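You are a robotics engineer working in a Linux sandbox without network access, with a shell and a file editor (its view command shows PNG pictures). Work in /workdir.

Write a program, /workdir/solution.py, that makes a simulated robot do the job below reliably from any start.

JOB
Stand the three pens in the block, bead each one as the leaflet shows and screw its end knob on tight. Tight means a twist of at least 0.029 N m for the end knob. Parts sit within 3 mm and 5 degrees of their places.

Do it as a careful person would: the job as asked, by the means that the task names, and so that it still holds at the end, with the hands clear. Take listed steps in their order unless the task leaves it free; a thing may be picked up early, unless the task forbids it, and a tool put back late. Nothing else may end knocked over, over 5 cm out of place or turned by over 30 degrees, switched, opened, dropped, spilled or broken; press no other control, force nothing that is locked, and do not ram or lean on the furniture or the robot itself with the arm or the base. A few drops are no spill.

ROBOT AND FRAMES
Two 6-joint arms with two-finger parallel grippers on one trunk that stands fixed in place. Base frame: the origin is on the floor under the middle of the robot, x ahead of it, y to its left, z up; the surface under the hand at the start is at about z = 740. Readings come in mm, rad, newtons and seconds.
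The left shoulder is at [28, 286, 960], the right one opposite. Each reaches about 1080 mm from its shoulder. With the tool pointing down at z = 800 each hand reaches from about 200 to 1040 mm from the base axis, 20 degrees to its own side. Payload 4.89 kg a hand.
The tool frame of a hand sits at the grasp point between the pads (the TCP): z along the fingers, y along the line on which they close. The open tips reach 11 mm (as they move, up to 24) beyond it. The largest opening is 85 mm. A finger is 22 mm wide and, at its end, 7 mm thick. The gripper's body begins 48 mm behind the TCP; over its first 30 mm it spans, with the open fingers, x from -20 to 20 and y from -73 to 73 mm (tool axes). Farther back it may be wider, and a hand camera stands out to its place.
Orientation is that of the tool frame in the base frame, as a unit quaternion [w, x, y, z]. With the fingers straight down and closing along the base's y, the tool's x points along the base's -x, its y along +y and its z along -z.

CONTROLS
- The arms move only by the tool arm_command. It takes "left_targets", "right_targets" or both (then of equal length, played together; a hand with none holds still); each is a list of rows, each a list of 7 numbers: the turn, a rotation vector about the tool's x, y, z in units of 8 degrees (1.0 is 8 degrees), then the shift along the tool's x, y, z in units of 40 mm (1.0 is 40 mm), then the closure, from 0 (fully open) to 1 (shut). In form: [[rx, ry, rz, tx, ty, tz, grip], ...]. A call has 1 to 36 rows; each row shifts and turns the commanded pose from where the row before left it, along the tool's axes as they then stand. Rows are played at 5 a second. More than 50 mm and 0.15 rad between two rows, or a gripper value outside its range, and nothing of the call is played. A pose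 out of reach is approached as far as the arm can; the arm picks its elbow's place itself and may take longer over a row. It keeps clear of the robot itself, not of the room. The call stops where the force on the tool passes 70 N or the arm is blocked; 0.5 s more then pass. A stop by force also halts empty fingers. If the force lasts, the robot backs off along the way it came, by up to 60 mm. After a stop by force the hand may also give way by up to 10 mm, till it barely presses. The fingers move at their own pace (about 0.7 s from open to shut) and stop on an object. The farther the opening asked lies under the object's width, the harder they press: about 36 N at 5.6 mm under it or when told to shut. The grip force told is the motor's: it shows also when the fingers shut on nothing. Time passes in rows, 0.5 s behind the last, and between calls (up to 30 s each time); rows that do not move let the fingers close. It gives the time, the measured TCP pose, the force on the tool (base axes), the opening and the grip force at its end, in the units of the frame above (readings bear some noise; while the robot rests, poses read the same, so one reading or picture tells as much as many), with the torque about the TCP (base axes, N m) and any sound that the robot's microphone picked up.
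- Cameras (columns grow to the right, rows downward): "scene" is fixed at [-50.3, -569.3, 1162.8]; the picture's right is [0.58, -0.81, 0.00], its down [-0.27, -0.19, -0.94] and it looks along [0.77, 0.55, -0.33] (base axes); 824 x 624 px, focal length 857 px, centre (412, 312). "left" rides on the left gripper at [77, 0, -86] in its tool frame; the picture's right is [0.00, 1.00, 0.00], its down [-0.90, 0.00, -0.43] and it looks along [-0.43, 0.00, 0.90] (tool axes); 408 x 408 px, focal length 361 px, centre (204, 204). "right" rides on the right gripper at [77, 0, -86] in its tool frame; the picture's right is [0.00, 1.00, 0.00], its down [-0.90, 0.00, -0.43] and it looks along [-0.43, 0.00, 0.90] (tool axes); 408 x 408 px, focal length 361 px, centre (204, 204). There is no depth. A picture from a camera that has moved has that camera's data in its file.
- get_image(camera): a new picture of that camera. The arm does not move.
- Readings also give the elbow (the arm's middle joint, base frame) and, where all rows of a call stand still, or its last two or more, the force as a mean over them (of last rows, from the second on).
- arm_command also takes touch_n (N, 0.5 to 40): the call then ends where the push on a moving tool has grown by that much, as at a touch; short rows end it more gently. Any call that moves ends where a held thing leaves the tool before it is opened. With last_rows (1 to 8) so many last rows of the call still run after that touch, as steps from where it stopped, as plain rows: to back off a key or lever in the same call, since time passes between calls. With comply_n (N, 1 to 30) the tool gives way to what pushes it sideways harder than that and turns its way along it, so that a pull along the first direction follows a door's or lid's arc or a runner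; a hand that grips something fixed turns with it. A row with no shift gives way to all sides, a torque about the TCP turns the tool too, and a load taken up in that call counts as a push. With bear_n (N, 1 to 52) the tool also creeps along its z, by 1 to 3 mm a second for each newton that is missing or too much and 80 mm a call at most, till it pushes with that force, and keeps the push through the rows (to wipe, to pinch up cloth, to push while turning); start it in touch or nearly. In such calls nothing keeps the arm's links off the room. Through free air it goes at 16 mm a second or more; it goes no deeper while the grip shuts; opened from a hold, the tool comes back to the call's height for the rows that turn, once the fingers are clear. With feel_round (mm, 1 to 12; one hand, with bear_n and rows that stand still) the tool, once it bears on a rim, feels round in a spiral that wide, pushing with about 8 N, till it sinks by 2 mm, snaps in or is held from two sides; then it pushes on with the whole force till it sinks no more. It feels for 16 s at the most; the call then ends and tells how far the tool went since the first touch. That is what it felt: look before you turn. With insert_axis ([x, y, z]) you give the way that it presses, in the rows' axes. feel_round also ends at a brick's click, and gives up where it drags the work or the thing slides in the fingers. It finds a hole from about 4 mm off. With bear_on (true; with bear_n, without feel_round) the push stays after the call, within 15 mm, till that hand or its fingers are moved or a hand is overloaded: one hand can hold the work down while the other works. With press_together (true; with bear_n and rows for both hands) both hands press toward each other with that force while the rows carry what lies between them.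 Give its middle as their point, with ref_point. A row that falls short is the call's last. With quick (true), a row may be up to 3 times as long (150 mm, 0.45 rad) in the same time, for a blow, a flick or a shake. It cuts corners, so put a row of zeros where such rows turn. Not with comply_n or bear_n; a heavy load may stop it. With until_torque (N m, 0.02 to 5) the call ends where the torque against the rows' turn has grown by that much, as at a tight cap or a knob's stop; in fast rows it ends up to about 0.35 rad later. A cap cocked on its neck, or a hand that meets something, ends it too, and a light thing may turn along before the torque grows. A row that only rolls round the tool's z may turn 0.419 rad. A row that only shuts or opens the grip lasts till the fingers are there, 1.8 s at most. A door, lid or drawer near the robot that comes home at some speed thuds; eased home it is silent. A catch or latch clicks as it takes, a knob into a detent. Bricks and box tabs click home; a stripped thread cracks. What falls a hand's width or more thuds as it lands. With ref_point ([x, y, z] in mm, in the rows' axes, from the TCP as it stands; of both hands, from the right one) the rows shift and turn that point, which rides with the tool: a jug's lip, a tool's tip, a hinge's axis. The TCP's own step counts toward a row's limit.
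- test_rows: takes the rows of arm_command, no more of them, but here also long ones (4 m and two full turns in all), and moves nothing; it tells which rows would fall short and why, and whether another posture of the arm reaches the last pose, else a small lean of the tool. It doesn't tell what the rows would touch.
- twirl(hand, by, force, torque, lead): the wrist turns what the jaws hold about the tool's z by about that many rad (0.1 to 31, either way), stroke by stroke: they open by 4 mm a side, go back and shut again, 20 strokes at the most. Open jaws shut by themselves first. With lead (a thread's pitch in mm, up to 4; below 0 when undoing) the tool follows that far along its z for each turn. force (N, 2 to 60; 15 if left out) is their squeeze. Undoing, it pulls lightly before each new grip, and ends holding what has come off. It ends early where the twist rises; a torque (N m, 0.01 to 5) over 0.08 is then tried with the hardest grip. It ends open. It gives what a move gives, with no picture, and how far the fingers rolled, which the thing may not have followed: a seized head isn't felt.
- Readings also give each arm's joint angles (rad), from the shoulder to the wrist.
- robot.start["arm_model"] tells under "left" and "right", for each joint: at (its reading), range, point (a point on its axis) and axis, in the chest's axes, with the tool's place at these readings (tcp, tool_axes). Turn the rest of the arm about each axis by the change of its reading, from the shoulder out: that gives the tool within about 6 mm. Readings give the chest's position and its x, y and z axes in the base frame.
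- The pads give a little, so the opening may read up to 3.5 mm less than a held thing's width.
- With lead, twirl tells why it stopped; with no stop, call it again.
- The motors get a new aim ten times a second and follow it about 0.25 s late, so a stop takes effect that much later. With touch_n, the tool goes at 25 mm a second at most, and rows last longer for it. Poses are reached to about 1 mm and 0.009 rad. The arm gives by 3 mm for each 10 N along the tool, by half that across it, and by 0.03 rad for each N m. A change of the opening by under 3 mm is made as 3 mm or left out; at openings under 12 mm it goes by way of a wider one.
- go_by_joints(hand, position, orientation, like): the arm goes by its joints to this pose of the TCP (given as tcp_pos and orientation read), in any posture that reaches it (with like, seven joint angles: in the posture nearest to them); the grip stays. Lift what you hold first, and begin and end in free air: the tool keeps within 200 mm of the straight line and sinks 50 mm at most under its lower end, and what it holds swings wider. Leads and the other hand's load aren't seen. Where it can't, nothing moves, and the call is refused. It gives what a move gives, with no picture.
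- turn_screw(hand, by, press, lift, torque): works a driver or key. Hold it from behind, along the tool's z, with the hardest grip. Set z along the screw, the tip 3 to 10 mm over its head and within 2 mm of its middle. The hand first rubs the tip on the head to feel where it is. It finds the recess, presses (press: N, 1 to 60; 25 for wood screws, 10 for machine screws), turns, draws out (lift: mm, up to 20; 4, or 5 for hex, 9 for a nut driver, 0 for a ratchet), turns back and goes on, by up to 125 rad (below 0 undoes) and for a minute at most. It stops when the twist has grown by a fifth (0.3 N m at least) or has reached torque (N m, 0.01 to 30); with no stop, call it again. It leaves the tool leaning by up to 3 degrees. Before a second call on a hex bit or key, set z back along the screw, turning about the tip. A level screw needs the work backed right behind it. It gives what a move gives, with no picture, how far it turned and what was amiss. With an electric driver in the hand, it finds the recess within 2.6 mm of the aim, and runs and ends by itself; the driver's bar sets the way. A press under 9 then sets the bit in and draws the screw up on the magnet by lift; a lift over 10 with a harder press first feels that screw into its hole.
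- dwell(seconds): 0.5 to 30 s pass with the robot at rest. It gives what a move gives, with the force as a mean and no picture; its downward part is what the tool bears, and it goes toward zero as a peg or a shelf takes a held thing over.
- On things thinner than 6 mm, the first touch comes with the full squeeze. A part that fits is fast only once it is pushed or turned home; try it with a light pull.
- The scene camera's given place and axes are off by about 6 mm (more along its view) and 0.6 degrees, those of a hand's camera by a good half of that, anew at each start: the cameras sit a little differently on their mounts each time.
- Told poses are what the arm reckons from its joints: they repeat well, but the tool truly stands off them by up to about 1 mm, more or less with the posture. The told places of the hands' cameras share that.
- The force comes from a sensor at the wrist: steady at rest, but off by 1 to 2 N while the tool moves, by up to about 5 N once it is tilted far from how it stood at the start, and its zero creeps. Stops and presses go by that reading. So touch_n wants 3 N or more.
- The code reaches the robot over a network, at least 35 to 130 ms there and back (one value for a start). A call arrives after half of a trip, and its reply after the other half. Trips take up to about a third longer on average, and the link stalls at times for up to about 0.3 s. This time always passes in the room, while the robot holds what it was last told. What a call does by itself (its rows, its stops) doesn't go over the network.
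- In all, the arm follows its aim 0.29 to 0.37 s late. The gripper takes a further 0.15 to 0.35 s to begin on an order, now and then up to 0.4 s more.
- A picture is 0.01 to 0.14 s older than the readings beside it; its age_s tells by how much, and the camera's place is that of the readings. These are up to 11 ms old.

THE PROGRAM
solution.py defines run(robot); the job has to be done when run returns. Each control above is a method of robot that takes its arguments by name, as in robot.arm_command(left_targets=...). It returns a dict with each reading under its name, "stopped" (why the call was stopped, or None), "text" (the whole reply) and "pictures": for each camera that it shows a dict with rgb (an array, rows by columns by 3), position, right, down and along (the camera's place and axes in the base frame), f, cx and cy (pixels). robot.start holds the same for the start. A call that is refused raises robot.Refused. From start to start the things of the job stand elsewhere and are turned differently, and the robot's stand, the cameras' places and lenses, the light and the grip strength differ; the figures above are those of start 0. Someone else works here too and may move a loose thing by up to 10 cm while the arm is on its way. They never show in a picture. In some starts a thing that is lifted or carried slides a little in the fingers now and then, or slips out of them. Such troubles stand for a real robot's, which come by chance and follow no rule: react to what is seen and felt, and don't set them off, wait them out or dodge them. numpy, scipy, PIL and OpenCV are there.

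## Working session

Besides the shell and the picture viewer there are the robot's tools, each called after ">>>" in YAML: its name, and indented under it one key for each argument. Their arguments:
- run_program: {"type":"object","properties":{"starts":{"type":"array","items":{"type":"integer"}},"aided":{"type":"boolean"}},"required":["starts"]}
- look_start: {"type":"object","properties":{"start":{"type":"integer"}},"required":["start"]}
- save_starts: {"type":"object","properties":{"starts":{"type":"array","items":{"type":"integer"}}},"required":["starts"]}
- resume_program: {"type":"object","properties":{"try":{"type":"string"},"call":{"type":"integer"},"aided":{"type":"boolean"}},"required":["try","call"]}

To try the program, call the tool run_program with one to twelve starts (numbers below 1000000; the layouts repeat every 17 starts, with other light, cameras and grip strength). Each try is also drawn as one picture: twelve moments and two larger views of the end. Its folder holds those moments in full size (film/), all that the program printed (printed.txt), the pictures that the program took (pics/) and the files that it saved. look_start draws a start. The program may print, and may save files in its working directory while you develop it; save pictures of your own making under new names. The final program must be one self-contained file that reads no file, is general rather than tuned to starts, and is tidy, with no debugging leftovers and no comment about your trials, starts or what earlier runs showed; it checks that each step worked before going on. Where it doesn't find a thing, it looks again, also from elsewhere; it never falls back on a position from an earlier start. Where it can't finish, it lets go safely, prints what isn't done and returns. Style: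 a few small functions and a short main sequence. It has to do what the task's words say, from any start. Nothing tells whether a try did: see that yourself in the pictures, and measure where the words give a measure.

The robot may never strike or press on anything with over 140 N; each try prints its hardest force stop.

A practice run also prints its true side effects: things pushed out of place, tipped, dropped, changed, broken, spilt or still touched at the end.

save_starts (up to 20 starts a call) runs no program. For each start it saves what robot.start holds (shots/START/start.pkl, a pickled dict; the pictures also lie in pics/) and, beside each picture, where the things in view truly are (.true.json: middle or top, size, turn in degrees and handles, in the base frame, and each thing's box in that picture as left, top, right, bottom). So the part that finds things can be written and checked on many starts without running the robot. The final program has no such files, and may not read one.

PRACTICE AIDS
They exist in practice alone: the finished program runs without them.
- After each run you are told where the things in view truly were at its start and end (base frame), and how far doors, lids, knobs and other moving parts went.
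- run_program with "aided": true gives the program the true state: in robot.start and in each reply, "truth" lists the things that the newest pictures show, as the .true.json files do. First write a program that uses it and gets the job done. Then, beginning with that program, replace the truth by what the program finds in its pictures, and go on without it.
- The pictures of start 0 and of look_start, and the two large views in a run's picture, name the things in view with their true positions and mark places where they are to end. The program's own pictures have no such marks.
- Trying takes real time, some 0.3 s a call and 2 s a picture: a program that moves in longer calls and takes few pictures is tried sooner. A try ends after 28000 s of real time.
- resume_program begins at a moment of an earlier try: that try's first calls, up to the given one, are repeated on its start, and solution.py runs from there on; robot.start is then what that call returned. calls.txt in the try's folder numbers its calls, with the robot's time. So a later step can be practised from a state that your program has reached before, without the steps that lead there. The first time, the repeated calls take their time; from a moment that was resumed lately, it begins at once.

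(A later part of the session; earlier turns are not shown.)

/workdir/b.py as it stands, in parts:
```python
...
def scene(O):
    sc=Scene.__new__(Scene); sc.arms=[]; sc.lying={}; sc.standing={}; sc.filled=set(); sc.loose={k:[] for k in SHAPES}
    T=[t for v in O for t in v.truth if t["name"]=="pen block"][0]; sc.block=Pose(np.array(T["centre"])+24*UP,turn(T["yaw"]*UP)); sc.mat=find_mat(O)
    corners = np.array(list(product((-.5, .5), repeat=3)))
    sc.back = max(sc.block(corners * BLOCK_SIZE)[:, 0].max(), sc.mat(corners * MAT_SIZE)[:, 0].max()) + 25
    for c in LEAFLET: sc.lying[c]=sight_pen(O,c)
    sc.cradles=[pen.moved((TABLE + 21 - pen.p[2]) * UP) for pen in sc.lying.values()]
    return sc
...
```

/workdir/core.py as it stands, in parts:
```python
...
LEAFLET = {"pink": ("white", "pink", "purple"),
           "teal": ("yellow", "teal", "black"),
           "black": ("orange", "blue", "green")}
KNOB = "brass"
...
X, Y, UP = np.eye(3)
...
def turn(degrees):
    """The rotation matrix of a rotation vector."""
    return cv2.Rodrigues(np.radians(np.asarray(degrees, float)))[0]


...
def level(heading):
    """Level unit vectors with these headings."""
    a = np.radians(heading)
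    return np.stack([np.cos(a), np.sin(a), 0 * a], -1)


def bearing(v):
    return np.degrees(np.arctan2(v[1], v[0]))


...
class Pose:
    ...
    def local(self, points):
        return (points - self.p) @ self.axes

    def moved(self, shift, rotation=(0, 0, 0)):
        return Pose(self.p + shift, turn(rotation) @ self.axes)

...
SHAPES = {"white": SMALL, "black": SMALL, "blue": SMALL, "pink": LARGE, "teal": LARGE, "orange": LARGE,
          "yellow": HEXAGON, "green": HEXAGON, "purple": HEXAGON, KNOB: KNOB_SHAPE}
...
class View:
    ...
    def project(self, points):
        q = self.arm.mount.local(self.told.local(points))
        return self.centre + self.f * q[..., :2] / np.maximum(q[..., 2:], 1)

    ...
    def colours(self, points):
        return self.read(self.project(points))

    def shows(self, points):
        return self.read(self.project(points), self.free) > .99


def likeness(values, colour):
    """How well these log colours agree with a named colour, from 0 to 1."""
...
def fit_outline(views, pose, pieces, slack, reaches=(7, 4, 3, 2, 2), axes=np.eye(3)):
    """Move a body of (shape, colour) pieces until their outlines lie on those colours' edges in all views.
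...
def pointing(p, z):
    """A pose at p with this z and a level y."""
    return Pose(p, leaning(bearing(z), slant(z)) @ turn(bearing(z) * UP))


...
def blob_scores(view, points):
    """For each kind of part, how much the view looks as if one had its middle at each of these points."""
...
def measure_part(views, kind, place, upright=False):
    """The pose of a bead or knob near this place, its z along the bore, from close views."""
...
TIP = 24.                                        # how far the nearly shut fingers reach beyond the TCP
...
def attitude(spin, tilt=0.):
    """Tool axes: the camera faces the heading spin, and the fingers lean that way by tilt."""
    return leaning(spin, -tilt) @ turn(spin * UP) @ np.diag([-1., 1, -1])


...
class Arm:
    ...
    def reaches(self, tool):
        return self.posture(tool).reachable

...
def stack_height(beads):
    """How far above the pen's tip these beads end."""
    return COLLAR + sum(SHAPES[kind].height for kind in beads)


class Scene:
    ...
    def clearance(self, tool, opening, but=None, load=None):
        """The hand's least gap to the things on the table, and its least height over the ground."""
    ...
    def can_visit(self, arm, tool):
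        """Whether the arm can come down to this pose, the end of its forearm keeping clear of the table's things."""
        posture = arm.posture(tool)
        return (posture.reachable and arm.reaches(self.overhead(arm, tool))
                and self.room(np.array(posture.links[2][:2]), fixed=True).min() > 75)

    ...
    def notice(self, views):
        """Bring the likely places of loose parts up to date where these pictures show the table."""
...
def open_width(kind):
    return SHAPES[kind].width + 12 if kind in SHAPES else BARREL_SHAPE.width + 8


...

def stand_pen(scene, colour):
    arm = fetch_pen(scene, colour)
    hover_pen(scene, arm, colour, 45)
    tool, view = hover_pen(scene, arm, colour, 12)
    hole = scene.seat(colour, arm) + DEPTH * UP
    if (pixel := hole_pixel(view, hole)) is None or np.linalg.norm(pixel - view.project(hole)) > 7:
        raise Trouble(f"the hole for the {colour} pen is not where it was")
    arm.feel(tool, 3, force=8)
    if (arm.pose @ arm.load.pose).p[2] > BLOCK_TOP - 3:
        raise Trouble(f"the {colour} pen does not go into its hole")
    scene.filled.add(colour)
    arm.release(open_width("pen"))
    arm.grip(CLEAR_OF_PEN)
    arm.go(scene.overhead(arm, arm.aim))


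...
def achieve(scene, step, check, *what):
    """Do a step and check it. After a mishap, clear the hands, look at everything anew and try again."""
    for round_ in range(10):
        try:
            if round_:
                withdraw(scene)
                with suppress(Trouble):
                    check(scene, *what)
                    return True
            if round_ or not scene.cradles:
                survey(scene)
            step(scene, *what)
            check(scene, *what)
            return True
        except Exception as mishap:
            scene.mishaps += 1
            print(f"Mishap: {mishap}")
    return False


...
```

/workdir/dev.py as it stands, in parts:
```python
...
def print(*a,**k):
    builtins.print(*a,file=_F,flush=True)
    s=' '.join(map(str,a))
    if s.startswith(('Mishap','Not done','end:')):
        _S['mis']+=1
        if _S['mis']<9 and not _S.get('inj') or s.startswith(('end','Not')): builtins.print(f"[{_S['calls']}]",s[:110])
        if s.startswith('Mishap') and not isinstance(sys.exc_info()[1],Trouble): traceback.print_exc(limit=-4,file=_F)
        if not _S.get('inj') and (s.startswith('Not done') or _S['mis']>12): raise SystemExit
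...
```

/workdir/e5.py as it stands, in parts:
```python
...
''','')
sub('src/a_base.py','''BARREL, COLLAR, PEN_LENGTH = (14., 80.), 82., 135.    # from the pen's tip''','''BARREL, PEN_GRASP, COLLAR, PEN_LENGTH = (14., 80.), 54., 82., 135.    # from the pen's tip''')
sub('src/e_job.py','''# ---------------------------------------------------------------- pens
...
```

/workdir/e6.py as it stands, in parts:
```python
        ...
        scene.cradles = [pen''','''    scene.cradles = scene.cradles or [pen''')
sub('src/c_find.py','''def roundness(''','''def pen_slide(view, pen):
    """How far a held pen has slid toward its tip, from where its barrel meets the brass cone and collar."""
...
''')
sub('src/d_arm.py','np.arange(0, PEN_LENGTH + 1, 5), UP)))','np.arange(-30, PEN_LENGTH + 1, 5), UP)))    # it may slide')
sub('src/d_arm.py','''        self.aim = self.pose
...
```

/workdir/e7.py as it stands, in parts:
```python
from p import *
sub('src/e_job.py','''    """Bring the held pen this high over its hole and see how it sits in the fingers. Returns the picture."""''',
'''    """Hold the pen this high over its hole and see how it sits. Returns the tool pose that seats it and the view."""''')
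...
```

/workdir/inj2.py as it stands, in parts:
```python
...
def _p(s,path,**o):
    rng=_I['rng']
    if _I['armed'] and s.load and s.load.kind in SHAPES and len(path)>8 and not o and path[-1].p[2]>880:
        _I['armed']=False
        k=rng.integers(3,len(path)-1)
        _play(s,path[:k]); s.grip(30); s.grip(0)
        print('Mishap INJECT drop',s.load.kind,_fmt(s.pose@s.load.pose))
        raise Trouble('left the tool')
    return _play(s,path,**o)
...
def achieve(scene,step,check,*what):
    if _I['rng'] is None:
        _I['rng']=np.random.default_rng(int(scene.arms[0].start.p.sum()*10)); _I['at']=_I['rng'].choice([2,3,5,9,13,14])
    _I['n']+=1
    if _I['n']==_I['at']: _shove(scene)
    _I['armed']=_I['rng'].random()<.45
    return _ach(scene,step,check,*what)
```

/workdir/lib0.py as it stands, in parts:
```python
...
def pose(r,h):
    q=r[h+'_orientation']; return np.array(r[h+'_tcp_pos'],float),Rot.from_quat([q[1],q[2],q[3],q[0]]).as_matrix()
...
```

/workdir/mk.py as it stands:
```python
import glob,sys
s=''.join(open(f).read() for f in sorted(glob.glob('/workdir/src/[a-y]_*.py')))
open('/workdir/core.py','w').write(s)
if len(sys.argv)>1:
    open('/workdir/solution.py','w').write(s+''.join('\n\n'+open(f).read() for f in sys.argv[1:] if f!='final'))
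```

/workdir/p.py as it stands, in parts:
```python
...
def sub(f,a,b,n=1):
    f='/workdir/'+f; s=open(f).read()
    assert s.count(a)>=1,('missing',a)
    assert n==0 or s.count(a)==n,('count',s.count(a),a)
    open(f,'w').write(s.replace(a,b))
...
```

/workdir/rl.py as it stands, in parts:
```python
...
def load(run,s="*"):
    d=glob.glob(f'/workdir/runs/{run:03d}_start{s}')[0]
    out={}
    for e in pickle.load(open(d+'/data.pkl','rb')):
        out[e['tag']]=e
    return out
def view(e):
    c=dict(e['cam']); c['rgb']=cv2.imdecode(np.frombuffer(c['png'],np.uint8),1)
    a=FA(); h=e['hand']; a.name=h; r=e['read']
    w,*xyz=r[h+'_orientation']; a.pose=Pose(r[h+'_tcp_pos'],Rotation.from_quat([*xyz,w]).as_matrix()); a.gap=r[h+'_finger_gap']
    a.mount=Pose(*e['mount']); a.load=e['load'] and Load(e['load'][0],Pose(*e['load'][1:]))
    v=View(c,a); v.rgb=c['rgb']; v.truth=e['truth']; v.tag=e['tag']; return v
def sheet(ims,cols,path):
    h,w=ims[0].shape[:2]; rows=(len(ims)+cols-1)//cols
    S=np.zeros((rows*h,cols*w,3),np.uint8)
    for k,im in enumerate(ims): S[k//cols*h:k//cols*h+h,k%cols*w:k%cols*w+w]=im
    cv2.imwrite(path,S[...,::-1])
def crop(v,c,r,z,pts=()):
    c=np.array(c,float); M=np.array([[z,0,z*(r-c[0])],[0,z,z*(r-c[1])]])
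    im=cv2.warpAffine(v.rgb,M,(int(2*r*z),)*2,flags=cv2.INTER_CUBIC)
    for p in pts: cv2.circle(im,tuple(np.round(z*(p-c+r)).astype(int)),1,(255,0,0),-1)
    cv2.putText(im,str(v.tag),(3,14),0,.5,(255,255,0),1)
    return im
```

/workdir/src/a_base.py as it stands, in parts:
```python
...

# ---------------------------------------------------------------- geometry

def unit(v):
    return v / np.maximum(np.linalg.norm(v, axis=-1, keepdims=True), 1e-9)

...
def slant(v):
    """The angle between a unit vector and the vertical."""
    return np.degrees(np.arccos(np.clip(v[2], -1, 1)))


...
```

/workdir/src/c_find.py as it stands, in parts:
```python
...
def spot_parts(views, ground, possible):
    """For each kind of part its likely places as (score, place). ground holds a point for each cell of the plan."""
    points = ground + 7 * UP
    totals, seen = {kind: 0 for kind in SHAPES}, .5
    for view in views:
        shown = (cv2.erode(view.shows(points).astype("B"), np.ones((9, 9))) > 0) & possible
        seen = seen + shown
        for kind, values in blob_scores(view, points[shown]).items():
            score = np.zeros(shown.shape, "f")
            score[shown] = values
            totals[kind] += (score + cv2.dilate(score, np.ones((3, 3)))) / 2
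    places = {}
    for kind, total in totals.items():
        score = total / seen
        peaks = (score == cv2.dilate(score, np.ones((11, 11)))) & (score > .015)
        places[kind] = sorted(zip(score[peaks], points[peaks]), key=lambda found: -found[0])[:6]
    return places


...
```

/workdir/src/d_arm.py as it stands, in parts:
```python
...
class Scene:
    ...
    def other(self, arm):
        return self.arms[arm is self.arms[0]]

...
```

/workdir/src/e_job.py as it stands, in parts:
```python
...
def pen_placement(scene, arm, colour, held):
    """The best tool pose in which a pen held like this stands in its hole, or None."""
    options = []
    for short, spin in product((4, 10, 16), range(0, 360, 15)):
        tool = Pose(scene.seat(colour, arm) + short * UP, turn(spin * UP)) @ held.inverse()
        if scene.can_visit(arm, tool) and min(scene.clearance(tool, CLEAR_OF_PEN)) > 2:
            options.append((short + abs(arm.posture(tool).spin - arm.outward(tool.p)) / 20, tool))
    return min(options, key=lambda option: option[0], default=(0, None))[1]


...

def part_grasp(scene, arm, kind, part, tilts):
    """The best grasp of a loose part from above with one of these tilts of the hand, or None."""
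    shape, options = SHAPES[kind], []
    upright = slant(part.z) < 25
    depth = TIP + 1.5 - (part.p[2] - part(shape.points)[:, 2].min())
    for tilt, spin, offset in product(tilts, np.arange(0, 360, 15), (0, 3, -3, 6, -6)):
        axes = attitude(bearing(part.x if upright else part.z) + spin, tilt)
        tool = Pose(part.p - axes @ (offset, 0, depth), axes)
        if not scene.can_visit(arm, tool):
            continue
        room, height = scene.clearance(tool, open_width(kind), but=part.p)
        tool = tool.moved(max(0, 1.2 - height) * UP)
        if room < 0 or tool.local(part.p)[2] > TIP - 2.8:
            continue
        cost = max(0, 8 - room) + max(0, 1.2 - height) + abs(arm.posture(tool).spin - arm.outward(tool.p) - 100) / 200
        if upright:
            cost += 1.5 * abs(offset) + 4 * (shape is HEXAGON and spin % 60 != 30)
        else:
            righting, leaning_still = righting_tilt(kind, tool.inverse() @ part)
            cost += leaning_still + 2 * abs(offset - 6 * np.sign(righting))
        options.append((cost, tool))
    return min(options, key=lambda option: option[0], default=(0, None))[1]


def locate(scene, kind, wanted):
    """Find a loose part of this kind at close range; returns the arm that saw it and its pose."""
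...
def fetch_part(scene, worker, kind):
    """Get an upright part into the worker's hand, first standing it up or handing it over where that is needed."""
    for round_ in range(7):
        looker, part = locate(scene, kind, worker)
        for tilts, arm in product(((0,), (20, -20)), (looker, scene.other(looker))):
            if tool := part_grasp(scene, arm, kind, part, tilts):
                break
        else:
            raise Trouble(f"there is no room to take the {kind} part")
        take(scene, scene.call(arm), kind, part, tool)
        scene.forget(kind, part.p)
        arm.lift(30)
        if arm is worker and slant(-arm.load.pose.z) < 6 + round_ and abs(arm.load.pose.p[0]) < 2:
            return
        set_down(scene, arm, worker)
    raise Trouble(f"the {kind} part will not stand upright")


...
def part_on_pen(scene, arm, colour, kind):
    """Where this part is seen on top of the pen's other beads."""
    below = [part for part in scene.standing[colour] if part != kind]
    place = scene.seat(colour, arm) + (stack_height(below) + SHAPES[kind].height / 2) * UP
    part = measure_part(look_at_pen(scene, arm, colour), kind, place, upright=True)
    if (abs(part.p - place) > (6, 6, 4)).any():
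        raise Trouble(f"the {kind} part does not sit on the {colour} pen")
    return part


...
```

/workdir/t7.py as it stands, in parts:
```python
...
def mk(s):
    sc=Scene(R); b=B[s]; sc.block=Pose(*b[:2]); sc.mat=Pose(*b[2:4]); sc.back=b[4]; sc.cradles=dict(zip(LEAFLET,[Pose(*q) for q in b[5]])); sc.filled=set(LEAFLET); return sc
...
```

```bash
cd /workdir && sed -n '/INJECT shove/,$p' runs/027_start14/log.txt | sed -n '/Mishap: the brass part is not/,/thread_part  black brass/p' | grep -vE "sight_pen|find_mat|slippage|NoneType|shows|<.* [lr] .*g12" | cut -c1-150 | head -50; python - <<'EOF'
from rl import *
E=load(27,14); last=None
for k,e in E.items():
    t=sorted(tuple(int(x) for x in t['centre']) for t in e['truth'] if 'knob' in t['name'] and t['centre'][0]>760)
    if t and t!=last: print(k,t); last=t
EOF
```

```text
Mishap: the brass part is not where it seemed to be
[743 t1719 pic246] withdraw 
[746 t1726 pic246] survey 
  [pic254] trace_block P([672.0, 130.0, 787.0] sl0.0 b0)
  [pic257] measure_block P([670.8, 128.5, 787.0] sl0.0 b0) q0.36
[771 t1770 pic257] screw_knob  pink
  [pic257] barrel_hold (L,P([733.3, 140.0, 815.5] sl124.0 b113))
  [pic260] measure_block P([672.8, 128.8, 786.8] sl0.0 b0) q0.45
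  [pic260] measure_part P([727.0, 151.9, 884.5] sl0.7 b135) q0.69 true end knob d[0.0, 0.9, 0.5] T2
[783 t1816 pic260] take  L brass P([727.0, 151.9, 884.5] sl0.7 b135) P([727.0, 151.9, 904.0] sl180.0 b0)
[790 t1827 pic261] turn_tight L
    <791> l [730.0, 152.2, 903.4] F[-2.2, -0.9, 0.3] Tz0.03 g11.9 j-2.1
    <792> l [729.9, 152.1, 903.4] F[0.2, 0.8, 0.1] Tz0.03 g21.9 j-2.098
    <793> l [730.1, 152.3, 903.3] F[0.1, 0.9, -0.1] Tz0.03 g21.9 j2.449
    <796> l [729.9, 152.1, 902.8] F[0.3, 0.7, 0.3] Tz0.02 g22.4 j-2.093
    <797> l [730.2, 152.5, 903.4] F[-0.1, 0.7, 0.0] Tz0.03 g22.4 j2.442
    <800> l [730.4, 152.9, 903.0] F[-0.3, 1.3, 0.0] Tz0.02 g22.4 j-2.1
    <801> l [730.2, 152.5, 903.3] F[-0.6, 1.3, -0.2] Tz0.02 g22.4 j2.442
    <804> l [730.1, 152.4, 903.0] F[0.1, 0.9, 0.2] Tz0.02 g22.4 j-2.091
    <805> l [730.2, 152.6, 903.4] F[-0.3, 0.9, -0.3] Tz0.02 g22.4 j2.44
    <808> l [729.9, 152.5, 903.2] F[0.1, 1.2, -0.3] Tz0.02 g21.9 j-2.1
    <809> l [730.0, 152.6, 903.1] F[-0.3, 1.0, -0.2] Tz0.01 g21.9 j2.443
    <810> l [729.9, 152.4, 903.1] F[-1.1, 0.5, -0.2] Tz0.02 g11.9 j2.445
    <811> l [729.7, 152.4, 903.1] F[-1.3, 0.4, -0.1] Tz0.03 g11.9 j-2.091
    <812> l [730.2, 152.9, 903.1] F[-0.8, 1.2, -0.3] Tz0.02 g21.9 j-2.089
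    <813> l [730.0, 152.7, 903.1] F[-0.4, 0.4, -0.2] Tz0.03 g21.9 j2.44
    <814> l [729.7, 152.5, 903.1] F[-1.7, -0.3, -0.1] Tz0.03 g11.9 j2.44
    <815> l [729.9, 152.7, 903.1] F[-1.6, -0.5, 0.0] Tz0.03 g11.9 j-2.098
    <816> l [730.0, 152.8, 903.2] F[0.0, 1.2, 0.3] Tz0.02 g22.4 j-2.098
    <817> l [730.0, 152.7, 903.0] F[-0.1, 0.7, -0.5] Tz0.04 g22.4 j2.443
    <820> l [729.7, 152.7, 903.1] F[-0.4, 1.2, -0.2] Tz0.03 g22.4 j-2.094
    <821> l [729.6, 152.5, 903.2] F[-0.2, 0.6, 0.0] Tz0.02 g22.4 j2.44
    <823> l [729.4, 152.3, 903.1] F[-0.4, 0.9, 0.3] Tz-0.01 g11.9 j1.025 5 (left torque grew by the amount asked; the commanded pose 
    <824> l [729.5, 152.3, 903.0] F[-0.5, 0.4, -0.3] Tz0.09 g11.9 j0.932
    <825> l [729.5, 152.2, 903.0] F[-0.4, 0.8, 0.3] Tz0.09 g11.9 j0.827
    <826> l [729.5, 152.2, 903.0] F[-0.4, 0.5, 0.1] Tz0.09 g11.9 j0.723
    <827> l [729.5, 152.1, 903.0] F[-0.7, 1.3, -0.2] Tz0.11 g11.9 j0.618
    <828> l [729.4, 152.1, 903.0] F[-0.4, 1.2, -0.2] Tz0.02 g21.9 j0.616
[828 t1913 pic261] withdraw 
  [pic264] measure_block P([672.8, 128.8, 786.8] sl0.0 b0) q0.40
  [pic264] measure_part P([728.1, 152.0, 882.1] sl0.7 b136) q0.66 true end knob d[0.1, 1.0, 0.1] T1
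[841 t1945 pic264] thread_part  teal brass
  [pic267] measure_part P([467.7, -162.1, 754.9] sl0.4 b-71) q0.69 true end knob d[-1.3, -0.1, -0.1] T0
[850 t1967 pic267] take  R brass P([467.7, -162.1, 754.9] sl0.4 b-71) P([467.7, -162.1, 773.4] sl180.0 b0)
    <857> r [622.0, 46.4, 897.8] F[0.2, 0.8, -0.3] Tz0.01 g0.0 j1.143 heard: thud 21 (right held thing left the tool; the commanded pose is no
   GO right from P([467.9, -162.2, 803.8] sl179.8 b-49) to P([671.4, 114.7, 927.8] sl180.0 b0) at P([622.0, 46.4, 897.8] sl179.6 b-90) rot [-0.3  0.2 
Mishap: the right arm stopped in row 21 (right hand): the held thing left the tool; the commanded pose is now the measured one
[857 t1983 pic268] withdraw 
  [pic271] measure_block P([669.8, 128.2, 787.0] sl0.0 b0) q0.33
  [868 pic271] !measure_part: the brass part is not where it seemed to be q0.17
269 [(809, -3, 746)]
```

```bash
cd /workdir && cat > t16.py <<'EOF'
from t7 import *
from collections import Counter
def why(sc,kind,part):
    shape=SHAPES[kind]; depth = TIP + 1.5 - (part.p[2] - part(shape.points)[:, 2].min())
    for arm in sc.arms:
      for tilt in (0,20,-20):
        C=Counter(); best=-99
        for spin,offset in product(np.arange(0,360,15),(0,3,-3,6,-6)):
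            axes = attitude(bearing(part.z) + spin, tilt); tool = Pose(part.p - axes @ (offset, 0, depth), axes)
            if not arm.reaches(tool): C['reach']+=1; continue
            if not sc.can_visit(arm,tool): C['visit']+=1; continue
            room,height=sc.clearance(tool,open_width(kind),but=part.p); tool=tool.moved(max(0,1.2-height)*UP)
            if tool.local(part.p)[2]>TIP-2.8: C['shallow']+=1; continue
            best=max(best,room); C['room' if room<0 else 'ok']+=1
        print(arm.name,tilt,dict(C),round(best,1))
sc=mk(14); sc.block=Pose((669.8,128.2,787),turn(-158*UP)); print(sc.back)
why(sc,KNOB,pointing(np.array([807.7,-1.6,746.5]),level(-152)))
sc=mk(13); why(sc,'pink',pointing(np.array([634.0, 58.7, 796.8]),UP)); print(sc.block.local(np.array([634.0, 58.7, 796.8])))
EOF
python t16.py
```

```text
785.6050914683807
left 0 {'room': 105, 'reach': 15} -5.3
left 20 {'visit': 23, 'reach': 36, 'shallow': 34, 'room': 27} -4.6
left -20 {'shallow': 30, 'room': 22, 'visit': 17, 'reach': 51} -7.9
right 0 {'reach': 10, 'room': 110} -5.3
right 20 {'reach': 35, 'visit': 14, 'shallow': 42, 'room': 29} -2.3
right -20 {'reach': 45, 'shallow': 36, 'room': 25, 'visit': 14} -6.4
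left 0 {'room': 110, 'reach': 10} -4.6
left 20 {'room': 105, 'reach': 15} -0.0
left -20 {'room': 110, 'reach': 10} -0.0
right 0 {'room': 105, 'reach': 15} -4.6
right 20 {'room': 105, 'reach': 15} -0.0
right -20 {'room': 105, 'reach': 15} -0.0
[-38.9966342  25.6037599   9.8      ]
```

```bash
cd /workdir && cat > t17.py <<'EOF'
import rl
from t7 import *
E=rl.load(27,7); V=[rl.view(E[i]) for i in range(183,191)]
sc=mk(7); sc.block=Pose((734.8,20.1,787),turn(164*UP)); sc.standing={c:[] for c in LEAFLET}
sc.notice(V); print([(round(float(a),3),p) for a,p in sc.loose['teal']])
c=np.array([731,-14,796.])
for v in V:
    if v.shows(c): print(v.tag,[round(float(blob_scores(v,np.array([c+d]))['teal'][0]),3) for d in (0,-2*UP,2*Y,4*Y)])
print([t for t in V[-1].truth if t['name']=='large bead'][:3])
rl.sheet([rl.crop(v,v.project(c),50,3,[v.project(c)]) for v in V if v.shows(c)][:4],4,'v/a.png')
EOF
python t17.py | cut -c1-600
```

```text
[(1.299, array([730., -16., 747.]))]
185 [0.38, 0.448, 0.165, 0.025]
186 [0.407, 0.513, 0.13, 0.012]
189 [0.887, 0.922, 0.296, 0.024]
[{'name': 'large bead', 'centre': [794.0, 4.0, 852.0], 'size': [20.0, 20.0, 18.0], 'yaw': -47.0, 'tilt': 180, 'foot_top_z': [843.0, 861.0]}, {'name': 'large bead', 'centre': [730.0, -14.0, 796.0], 'size': [20.0, 20.0, 18.0], 'yaw': -101.0, 'tilt': 0, 'foot_top_z': [787.0, 805.0]}, {'name': 'large bead', 'centre': [674.0, 38.0, 838.0], 'size': [20.0, 20.0, 18.0], 'yaw': 11.0, 'tilt': 0, 'foot_top_z': [829.0, 847.0]}]
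```

View /workdir/v/a.png

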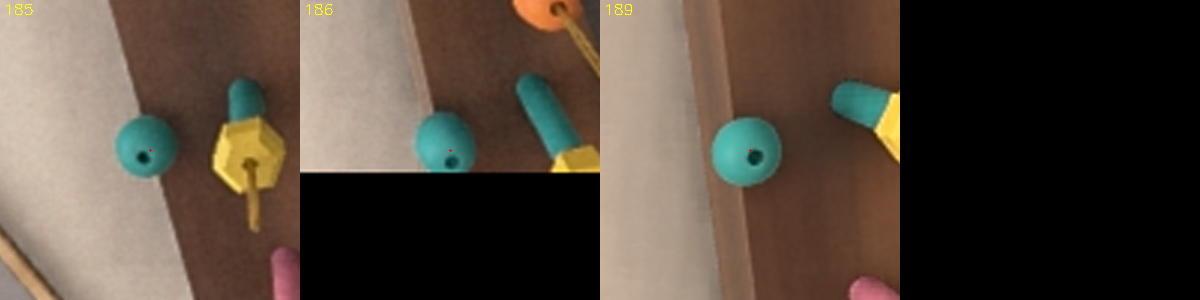

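```bash
cd /workdir && cat > e_.py <<'EOF'
from p import *
C,D,J='src/c_find.py','src/d_arm.py','src/e_job.py'
sub(C,'totals[kind] += (score + cv2.dilate(score, np.ones((3, 3)))) / 2','totals[kind] += shown * (score + cv2.dilate(score, np.ones((3, 3)))) / 2')
sub(J,'if (abs(part.p - place) > (6, 6, 4)).any():','if abs(part.p - place).max() > 6:')
sub(J,'''def part_grasp(scene, arm, kind, part, tilts):
    """The best grasp of a loose part from above with one of these tilts of the hand, or None."""''',
'''def part_grasp(scene, arm, kind, part):
    """The best grasp of a loose part, or None: with room to spare first of all, then from straight above."""''')
sub(J,'product(tilts, np.arange(0, 360, 15), (0, 3, -3, 6, -6))','product((0, 20, -20), np.arange(0, 360, 15), (0, 3, -3, 6, -6))')
sub(J,'if room < 0 or tool.local','if room < -6 or tool.local')
sub(J,'''        options.append((cost, tool))
    return min(options, key=lambda option: option[0], default=(0, None))[1]


def locate''','''        options.append(((max(0, -room), abs(tilt), cost), tool))
    return cheapest(options)


def locate''')
sub(J,'return min(options, key=lambda option: option[0], default=(0, None))[1]','return cheapest(options)',0)
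sub(J,'''        for tilts, arm in product(((0,), (20, -20)), (looker, scene.other(looker))):
            if tool := part_grasp(scene, arm, kind, part, tilts):''','''        for arm in (looker, scene.other(looker)):
            if tool := part_grasp(scene, arm, kind, part):''')
sub('src/a_base.py','''

# ---------------------------------------------------------------- geometry
''','''

def cheapest(options):
    """The choice of least cost among (cost, choice) pairs, or None."""
    return min(options, key=lambda option: option[0], default=(0, None))[1]


# ---------------------------------------------------------------- geometry
''')
EOF
python e_.py && python mk.py && python t17.py | head -1 && cat >> t16.py <<'EOF'
for sc,kind,part in ((sc,'pink',pointing(np.array([634.0, 58.7, 796.8]),UP)),(mk(14),KNOB,pointing(np.array([807.7,-1.6,746.5]),level(-152)))):
    for arm in sc.arms:
        t=time.time(); tool=part_grasp(sc,arm,kind,part); print(arm.name,slant(-tool.z),bearing(tool.x),tool.local(part.p),sc.clearance(tool,open_width(kind),part.p),time.time()-t)
EOF
python t16.py | tail -4; python t13.py | grep -v "\[\] {}"
```

```text
[(0.367, array([730., -14., 794.])), (0.164, array([744., -28., 747.]))]
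left 20.00000000000001 -74.99999999999999 [4.17762029e-01 4.26514893e-14 1.76477917e+01] (np.float64(1.2000000000000455), np.float64(1.2000000000000455)) 0.7783224582672119
right 20.00000000000001 -74.99999999999999 [4.17762029e-01 4.26514893e-14 1.76477917e+01] (np.float64(1.2000000000000455), np.float64(1.2000000000000455)) 0.7571315765380859
left 0.0 178.0 [-6.00000000e+00 -3.34007521e-16  1.96000000e+01] (np.float64(-5.263994444396637), np.float64(2.519172858644083)) 0.5594315528869629
right 19.999999999999993 178.0 [3.40252865e+00 5.05816693e-16 2.07059384e+01] (np.float64(-1.8915874730042535), np.float64(1.2000000000000455)) 0.5925047397613525
24 35 ['3l30@54', '3l30@54', '5l30@54'] ['white'] {}
```

```bash
cd /workdir && cat > t18.py <<'EOF'
from rl import *
import re,sys,core
from multiprocessing import Pool
def job(d):
    run,s=map(int,re.findall(r'\d+',d)); E=load(run,s); out=[]; last=[]
    def shows(views, kind, pose):
        fit, quality = fit_outline(views, pose, [(SHAPES[kind], kind)], (.4, .4, .4, 0, 0, 0), (5, 5, 5))
        ring = .3 * SHAPES[kind].width * level(np.arange(0, 360, 30))
        like = min(likeness(view.colours(pose.p + ring @ view.told.axes.T), kind).mean() for view in views)
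        last[:]=[np.linalg.norm(fit.p - pose.p),like,quality]; return True
    core.part_shows=shows
    for l in open(d+'/log.txt'):
        if m:=re.search(r'thread_part  (\w+) (\w+)',l): colour,kind=m[1],m[2]; seat=None
        if 'stand_pen' in l: kind=None
        if (m:=re.search(r'\[pic(\d+)\] measure_rod P\((\[.*?\])',l)) and kind: seat=np.array(eval(m[2])); pos=0
        elif (m:=re.search(r'\[pic(\d+)\] measure_part P\((\[.*?\])',l)) and eval(m[2])[2]>820 and seat is not None: pos=1
        else: continue
        n=int(m[1]); V=[view(E[i]) for i in range(n-2,n+1)]
        below=LEAFLET[colour][:LEAFLET[colour].index(kind)] if kind!=KNOB else LEAFLET[colour]
        place=seat+(stack_height(below)+SHAPES[kind].height/2)*UP
        r=core.measure_part(V,kind,place,True)
        out.append((kind,pos,abs(r.p-place).max(),*last,run,s,n))
    return out
R=sum(Pool(2).map(job,glob.glob('runs/02[47]_start*')),[])
for kind in SHAPES:
    P=np.array([r[2:6] for r in R if r[0]==kind and r[1]]); N=[r[2:] for r in R if r[0]==kind and not r[1]]
    sc=lambda r: min(6/r[0],2/r[1],r[2]/.25,r[3]/(.42 if kind=='white' else .3))
    w=max(N,key=sc)
    print(kind,'pos',len(P),'off %.1f shift %.1f like %.2f q %.2f'%(P[:,0].max(),P[:,1].max(),P[:,2].min(),P[:,3].min()),'| neg',len(N),'worst %.2f'%sc(w),np.round(w,2).tolist())
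EOF
python t18.py
```

```text
white pos 18 off 2.3 shift 0.0 like 0.46 q 0.66 | neg 20 worst 0.00 [5.55, 0.19, 0.0, 0.12, 24.0, 30.0, 55.0]
black pos 17 off 3.8 shift 0.0 like 0.58 q 0.66 | neg 17 worst 0.01 [4.19, 0.26, 0.0, 0.14, 24.0, 30.0, 164.0]
blue pos 17 off 3.2 shift 0.0 like 0.68 q 0.57 | neg 19 worst 0.00 [3.19, 0.14, 0.0, 0.15, 24.0, 30.0, 144.0]
pink pos 16 off 3.4 shift 0.0 like 0.62 q 0.70 | neg 20 worst 0.39 [8.59, 0.18, 0.1, 0.19, 24.0, 15.0, 86.0]
teal pos 17 off 3.0 shift 0.0 like 0.62 q 0.68 | neg 19 worst 0.00 [13.47, 0.18, 0.0, 0.46, 24.0, 40.0, 148.0]
orange pos 18 off 2.6 shift 0.0 like 0.74 q 0.66 | neg 20 worst 0.37 [8.41, 0.19, 0.09, 0.17, 24.0, 38.0, 82.0]
yellow pos 18 off 2.9 shift 0.1 like 0.76 q 0.66 | neg 18 worst 0.48 [10.2, 0.1, 0.12, 0.15, 27.0, 13.0, 105.0]
green pos 17 off 3.3 shift 0.0 like 0.56 q 0.69 | neg 17 worst 0.01 [4.73, 0.3, 0.0, 0.18, 27.0, 4.0, 252.0]
purple pos 16 off 3.9 shift 0.0 like 0.67 q 0.64 | neg 16 worst 0.01 [13.56, 0.4, 0.0, 0.3, 24.0, 44.0, 118.0]
brass pos 149 off 4.9 shift 0.3 like 0.02 q 0.05 | neg 49 worst 0.26 [4.21, 0.06, 0.06, 0.18, 24.0, 41.0, 245.0]
```

```bash
cd /workdir && sed -i 's/k=rng.integers(3,len(path)-1)/k=rng.integers(len(path)\/\/2,len(path)-1)/; s/choice(\[2,3,5,9,13,14\])/choice([2,5,9,14,99,99,99,99])/' inj2.py && python mk.py dev.py inj2.py && sed -i 's/for round_ in range(10):/for round_ in range(5):/' solution.py && python -c "import solution" && rm -f log.txt
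```

```text
(no output)
```

>>> run_program:
  starts: [1,5,9,11,16]
  aided: true

```text
start 1: the program ran to its end; ended at 3225 s after 1444 calls; force stops 0; side effects: none; picture: runs/028_start1/film.png
truly, at the start (base frame, mm): pen block middle [786.0, 7.0, 763.0], turned 8.0 degrees; beadable pen middle [748.0, 221.0, 761.0], turned -99.0 degrees; small bead middle [553.0, -325.0, 748.0], turned -89.0 degrees; large bead middle [778.0, -150.0, 757.0], turned -141.0 degrees; hexagon bead middle [755.0, -324.0, 755.0], turned 95.0 degrees; beadable pen middle [740.0, 168.0, 761.0], turned -99.0 degrees; hexagon bead middle [653.0, -181.0, 755.0], turned -22.0 degrees; large bead middle [750.0, -264.0, 757.0], turned 95.0 degrees; small bead middle [690.0, -270.0, 755.0], turned 95.0 degrees; beadable pen middle [757.0, 272.0, 761.0], turned -99.0 degrees; large bead middle [695.0, -329.0, 757.0], turned 95.0 degrees; small bead middle [586.0, -168.0, 755.0], turned -32.0 degrees; hexagon bead middle [738.0, -164.0, 755.0], turned -2.0 degrees; end knob middle [625.0, -215.0, 755.0], turned 95.0 degrees; end knob middle [630.0, -275.0, 755.0], turned 95.0 degrees; end knob middle [635.0, -335.0, 755.0], turned 95.0 degrees
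truly, at the end (base frame, mm): pen block middle [775.0, 47.0, 763.0], turned 31.0 degrees; beadable pen middle [722.0, 16.0, 814.0], turned -104.0 degrees; large bead middle [723.0, 18.0, 852.0], turned 46.0 degrees; hexagon bead middle [723.0, 19.0, 868.0], turned -174.0 degrees; beadable pen middle [775.0, 47.0, 814.0], turned -145.0 degrees; hexagon bead middle [774.0, 47.0, 836.0], turned -173.0 degrees; large bead middle [774.0, 47.0, 852.0], turned 172.0 degrees; small bead middle [774.0, 48.0, 868.0], turned -11.0 degrees; beadable pen middle [828.0, 79.0, 814.0], turned -150.0 degrees; large bead middle [828.0, 79.0, 838.0], turned -151.0 degrees; small bead middle [957.0, -7.0, 748.0], turned -163.0 degrees; hexagon bead middle [738.0, -164.0, 755.0], turned -2.0 degrees; end knob middle [725.0, -17.0, 794.0], turned -112.0 degrees; end knob middle [723.0, 19.0, 882.0], turned 162.0 degrees; end knob middle [774.0, 47.0, 882.0], turned 91.0 degrees; bead board middle [725.0, -266.0, 744.0], turned -85.0 degrees
[953] Not done: thread the blue bead on the black pen.
[1109] Not done: thread the green bead on the black pen.
[1439] Not done: put a knob on the black pen.
[1439] Not done: screw the black pen's knob tight.
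[1444] end: clock 3224.8 calls 1444 pics 420 cpu 139 tight 2

start 5: the program ran to its end; ended at 3454 s after 1525 calls; force stops 0; side effects: none; picture: runs/028_start5/film.png
truly, at the start (base frame, mm): pen block middle [760.0, 93.0, 763.0], turned -128.0 degrees; beadable pen middle [739.0, 296.0, 761.0], turned -80.0 degrees; small bead middle [734.0, -190.0, 755.0], turned -145.0 degrees; large bead middle [639.0, -51.0, 757.0], turned -88.0 degrees; hexagon bead middle [682.0, -224.0, 755.0], turned 88.0 degrees; beadable pen middle [749.0, 243.0, 761.0], turned -80.0 degrees; hexagon bead middle [674.0, -84.0, 755.0], turned -170.0 degrees; large bead middle [685.0, -164.0, 757.0], turned 88.0 degrees; small bead middle [653.0, -166.0, 755.0], turned -171.0 degrees; beadable pen middle [730.0, 347.0, 761.0], turned -80.0 degrees; large bead middle [609.0, -215.0, 757.0], turned -67.0 degrees; small bead middle [700.0, -23.0, 747.0], turned 177.0 degrees; hexagon bead middle [757.0, -22.0, 747.0], turned 173.0 degrees; end knob middle [567.0, -99.0, 755.0], turned 88.0 degrees; end knob middle [565.0, -159.0, 755.0], turned 88.0 degrees; end knob middle [562.0, -219.0, 755.0], turned 88.0 degrees
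truly, at the end (base frame, mm): pen block middle [760.0, 93.0, 763.0], turned -128.0 degrees; beadable pen middle [799.0, 142.0, 814.0], turned -106.0 degrees; small bead middle [799.0, 143.0, 836.0], turned -138.0 degrees; large bead middle [799.0, 143.0, 852.0], turned 113.0 degrees; hexagon bead middle [799.0, 142.0, 868.0], turned -48.0 degrees; beadable pen middle [761.0, 93.0, 814.0], turned -95.0 degrees; hexagon bead middle [760.0, 93.0, 836.0], turned 50.0 degrees; large bead middle [1036.0, 241.0, 750.0], turned 160.0 degrees; small bead middle [652.0, -166.0, 755.0], turned -171.0 degrees; beadable pen middle [722.0, 44.0, 814.0], turned -96.0 degrees; large bead middle [722.0, 44.0, 838.0], turned 66.0 degrees; small bead middle [722.0, 44.0, 854.0], turned -175.0 degrees; hexagon bead middle [672.0, 10.0, 749.0], turned -111.0 degrees; end knob middle [567.0, -99.0, 755.0], turned 88.0 degrees; end knob middle [799.0, 142.0, 882.0], turned -12.0 degrees; end knob middle [562.0, -219.0, 755.0], turned 88.0 degrees
[796] Not done: thread the teal bead on the teal pen.
[1089] Not done: thread the black bead on the teal pen.
[1310] Not done: thread the green bead on the black pen.
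[1519] Not done: put a knob on the teal pen.
[1519] Not done: screw the teal pen's knob tight.
[1519] Not done: put a knob on the black pen.
[1519] Not done: screw the black pen's knob tight.
[1525] end: clock 3454.0 calls 1525 pics 459 cpu 170 tight 1

start 9: the program ran to its end; ended at 2834 s after 1228 calls; force stops 0; side effects: none; picture: runs/028_start9/film.png
truly, at the start (base frame, mm): pen block middle [664.0, -29.0, 763.0], turned 180.0 degrees; beadable pen middle [676.0, 184.0, 761.0], turned -68.0 degrees; small bead middle [686.0, -378.0, 755.0], turned 85.0 degrees; large bead middle [498.0, -197.0, 757.0], turned -171.0 degrees; hexagon bead middle [615.0, -376.0, 755.0], turned 144.0 degrees; beadable pen middle [696.0, 135.0, 761.0], turned -68.0 degrees; hexagon bead middle [699.0, -220.0, 755.0], turned -106.0 degrees; large bead middle [632.0, -313.0, 757.0], turned 85.0 degrees; small bead middle [478.0, -328.0, 755.0], turned -60.0 degrees; beadable pen middle [656.0, 232.0, 761.0], turned -68.0 degrees; large bead middle [543.0, -351.0, 757.0], turned -149.0 degrees; small bead middle [551.0, -231.0, 755.0], turned -24.0 degrees; hexagon bead middle [692.0, -318.0, 755.0], turned 85.0 degrees; end knob middle [518.0, -243.0, 755.0], turned 85.0 degrees; end knob middle [513.0, -302.0, 755.0], turned 85.0 degrees; end knob middle [507.0, -362.0, 755.0], turned 85.0 degrees
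truly, at the end (base frame, mm): pen block middle [664.0, -78.0, 763.0], turned -168.0 degrees; beadable pen middle [725.0, -65.0, 814.0], turned -115.0 degrees; large bead middle [498.0, -197.0, 757.0], turned -171.0 degrees; hexagon bead middle [615.0, -376.0, 755.0], turned 144.0 degrees; beadable pen middle [663.0, -80.0, 814.0], turned -127.0 degrees; hexagon bead middle [663.0, -80.0, 836.0], turned -79.0 degrees; large bead middle [663.0, -80.0, 852.0], turned 150.0 degrees; small bead middle [663.0, -80.0, 868.0], turned -65.0 degrees; beadable pen middle [603.0, -91.0, 814.0], turned -128.0 degrees; large bead middle [602.0, -91.0, 838.0], turned -48.0 degrees; small bead middle [603.0, -91.0, 854.0], turned -37.0 degrees; hexagon bead middle [603.0, -91.0, 868.0], turned 38.0 degrees; end knob middle [663.0, -81.0, 882.0], turned -67.0 degrees; end knob middle [513.0, -302.0, 755.0], turned 85.0 degrees; end knob middle [602.0, -91.0, 882.0], turned 145.0 degrees; pen rest middle [660.0, 180.0, 751.0], turned -68.0 degrees
[364] Not done: thread the white bead on the pink pen.
[476] Not done: thread the pink bead on the pink pen.
[610] Not done: thread the purple bead on the pink pen.
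[817] Not done: put a knob on the pink pen.
[817] Not done: screw the pink pen's knob tight.
[1228] end: clock 2833.5 calls 1228 pics 363 cpu 121 tight 2

start 11: the program ran to its end; ended at 3066 s after 1352 calls; force stops 0; side effects: none; picture: runs/028_start11/film.png
truly, at the start (base frame, mm): pen block middle [729.0, -69.0, 763.0], turned 35.0 degrees; beadable pen middle [676.0, 129.0, 761.0], turned -109.0 degrees; small bead middle [654.0, -334.0, 755.0], turned 160.0 degrees; large bead middle [712.0, -255.0, 757.0], turned 86.0 degrees; hexagon bead middle [703.0, -375.0, 755.0], turned 86.0 degrees; beadable pen middle [659.0, 79.0, 761.0], turned -109.0 degrees; hexagon bead middle [771.0, -233.0, 755.0], turned 40.0 degrees; large bead middle [584.0, -269.0, 757.0], turned 92.0 degrees; small bead middle [544.0, -196.0, 747.0], turned 134.0 degrees; beadable pen middle [693.0, 179.0, 761.0], turned -109.0 degrees; large bead middle [548.0, -351.0, 757.0], turned -17.0 degrees; small bead middle [762.0, -277.0, 755.0], turned 119.0 degrees; hexagon bead middle [631.0, -287.0, 755.0], turned -62.0 degrees; end knob middle [627.0, -181.0, 747.0], turned 63.0 degrees; end knob middle [588.0, -306.0, 755.0], turned 86.0 degrees; end knob middle [583.0, -366.0, 755.0], turned 86.0 degrees
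truly, at the end (base frame, mm): pen block middle [729.0, -69.0, 763.0], turned 35.0 degrees; beadable pen middle [679.0, -104.0, 814.0], turned -133.0 degrees; small bead middle [679.0, -104.0, 836.0], turned -117.0 degrees; large bead middle [679.0, -104.0, 852.0], turned 18.0 degrees; hexagon bead middle [679.0, -104.0, 868.0], turned 161.0 degrees; beadable pen middle [729.0, -69.0, 814.0], turned -125.0 degrees; hexagon bead middle [729.0, -69.0, 836.0], turned 99.0 degrees; large bead middle [729.0, -69.0, 852.0], turned 138.0 degrees; small bead middle [729.0, -69.0, 868.0], turned -64.0 degrees; beadable pen middle [780.0, -33.0, 814.0], turned -129.0 degrees; large bead middle [780.0, -33.0, 838.0], turned 27.0 degrees; small bead middle [757.0, -53.0, 794.0], turned -148.0 degrees; hexagon bead middle [632.0, -290.0, 755.0], turned -62.0 degrees; end knob middle [706.0, -205.0, 753.0], turned 53.0 degrees; end knob middle [729.0, -69.0, 882.0], turned 104.0 degrees; end knob middle [679.0, -104.0, 882.0], turned 120.0 degrees
[728] Not done: thread the blue bead on the black pen.
[862] Not done: thread the green bead on the black pen.
[1346] Not done: put a knob on the black pen.
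[1346] Not done: screw the black pen's knob tight.
[1352] end: clock 3065.5 calls 1352 pics 386 cpu 136 tight 2

start 16: the program ran to its end; ended at 2386 s after 1051 calls; force stops 0; side effects: none; picture: runs/028_start16/film.png
truly, at the start (base frame, mm): pen block middle [753.0, -57.0, 763.0], turned -155.0 degrees; beadable pen middle [751.0, 243.0, 761.0], turned -54.0 degrees; small bead middle [578.0, -308.0, 747.0], turned -142.0 degrees; large bead middle [570.0, -171.0, 749.0], turned 76.0 degrees; hexagon bead middle [728.0, -331.0, 755.0], turned -165.0 degrees; beadable pen middle [783.0, 200.0, 761.0], turned -54.0 degrees; hexagon bead middle [780.0, -188.0, 755.0], turned -98.0 degrees; large bead middle [750.0, -266.0, 757.0], turned 92.0 degrees; small bead middle [690.0, -268.0, 755.0], turned 92.0 degrees; beadable pen middle [721.0, 285.0, 761.0], turned -54.0 degrees; large bead middle [692.0, -328.0, 757.0], turned 92.0 degrees; small bead middle [741.0, -183.0, 755.0], turned 16.0 degrees; hexagon bead middle [784.0, -322.0, 755.0], turned 53.0 degrees; end knob middle [627.0, -210.0, 755.0], turned 92.0 degrees; end knob middle [630.0, -270.0, 755.0], turned 92.0 degrees; end knob middle [629.0, -322.0, 755.0], turned 180.0 degrees
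truly, at the end (base frame, mm): pen block middle [753.0, -56.0, 763.0], turned -155.0 degrees; beadable pen middle [809.0, -31.0, 814.0], turned -113.0 degrees; small bead middle [809.0, -31.0, 836.0], turned -88.0 degrees; large bead middle [808.0, -32.0, 852.0], turned 111.0 degrees; hexagon bead middle [808.0, -32.0, 868.0], turned -82.0 degrees; beadable pen middle [753.0, -58.0, 814.0], turned -112.0 degrees; hexagon bead middle [753.0, -58.0, 836.0], turned -84.0 degrees; large bead middle [752.0, -59.0, 852.0], turned -13.0 degrees; small bead middle [752.0, -59.0, 868.0], turned -8.0 degrees; beadable pen middle [696.0, -84.0, 814.0], turned -128.0 degrees; large bead middle [696.0, -86.0, 838.0], turned -3.0 degrees; hexagon bead middle [784.0, -322.0, 755.0], turned 53.0 degrees; end knob middle [808.0, -32.0, 882.0], turned 132.0 degrees; end knob middle [744.0, -76.0, 794.0], turned -136.0 degrees; end knob middle [752.0, -60.0, 882.0], turned -141.0 degrees; bead board middle [724.0, -266.0, 744.0], turned -88.0 degrees
[650] Not done: thread the blue bead on the black pen.
[768] Not done: thread the green bead on the black pen.
[1046] Not done: put a knob on the black pen.
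[1046] Not done: screw the black pen's knob tight.
[1051] end: clock 2386.4 calls 1051 pics 303 cpu 91 tight 2
```

```bash
cd /workdir && cat > ms.sh <<'EOF'
for d in runs/$1_start*; do echo == $d; grep -E "Mishap|Not done" $d/log.txt | grep -v "Mishap: left the tool" | grep -vE "Not done: (put|screw)" | sed 's/Mishap:* //; s/INJECT drop/DROP/; s/ P(.*//' | cut -c1-60 | uniq -c | sed 's/^ *//; s/^1 //' | tr '\n' '|'; echo; done
EOF
sh ms.sh 028
```

```text
== runs/028_start1
DROP white|2 the yellow part has slid in the fingers|DROP orange|DROP pink|DROP blue|2 there is no room to take the blue part|the fingers touched something on the way to the blue|there is no room to take the blue part|Not done: thread the blue bead on the black pen.|DROP black|Not done: thread the green bead on the black pen.|DROP brass|INJECT shove 60|DROP brass|
== runs/028_start11
DROP orange|the orange has moved|DROP pink|DROP blue|2 the blue has moved|no loose blue part is found|the blue has moved|Not done: thread the blue bead on the black pen.|DROP black|Not done: thread the green bead on the black pen.|the brass part will not stand upright|DROP brass|
== runs/028_start16
the orange part does not go onto the black pen|DROP teal|DROP blue|4 no loose blue part is found|Not done: thread the blue bead on the black pen.|DROP black|Not done: thread the green bead on the black pen.|DROP brass|
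== runs/028_start5
DROP white|DROP yellow|DROP orange|DROP pink|DROP teal|4 no loose teal part is found|Not done: thread the teal bead on the teal pen.|DROP blue|DROP purple|Not done: thread the black bead on the teal pen.|DROP green|4 the fingers did not close on the green|Not done: thread the green bead on the black pen.|the brass part has slid in the fingers|
== runs/028_start9
INJECT shove 60|the hole for the teal pen is not where it was|DROP white|4 no loose white part is found|Not done: thread the white bead on the pink pen.|DROP yellow|Not done: thread the pink bead on the pink pen.|DROP blue|Not done: thread the purple bead on the pink pen.|DROP black|DROP green|2 DROP brass|
```

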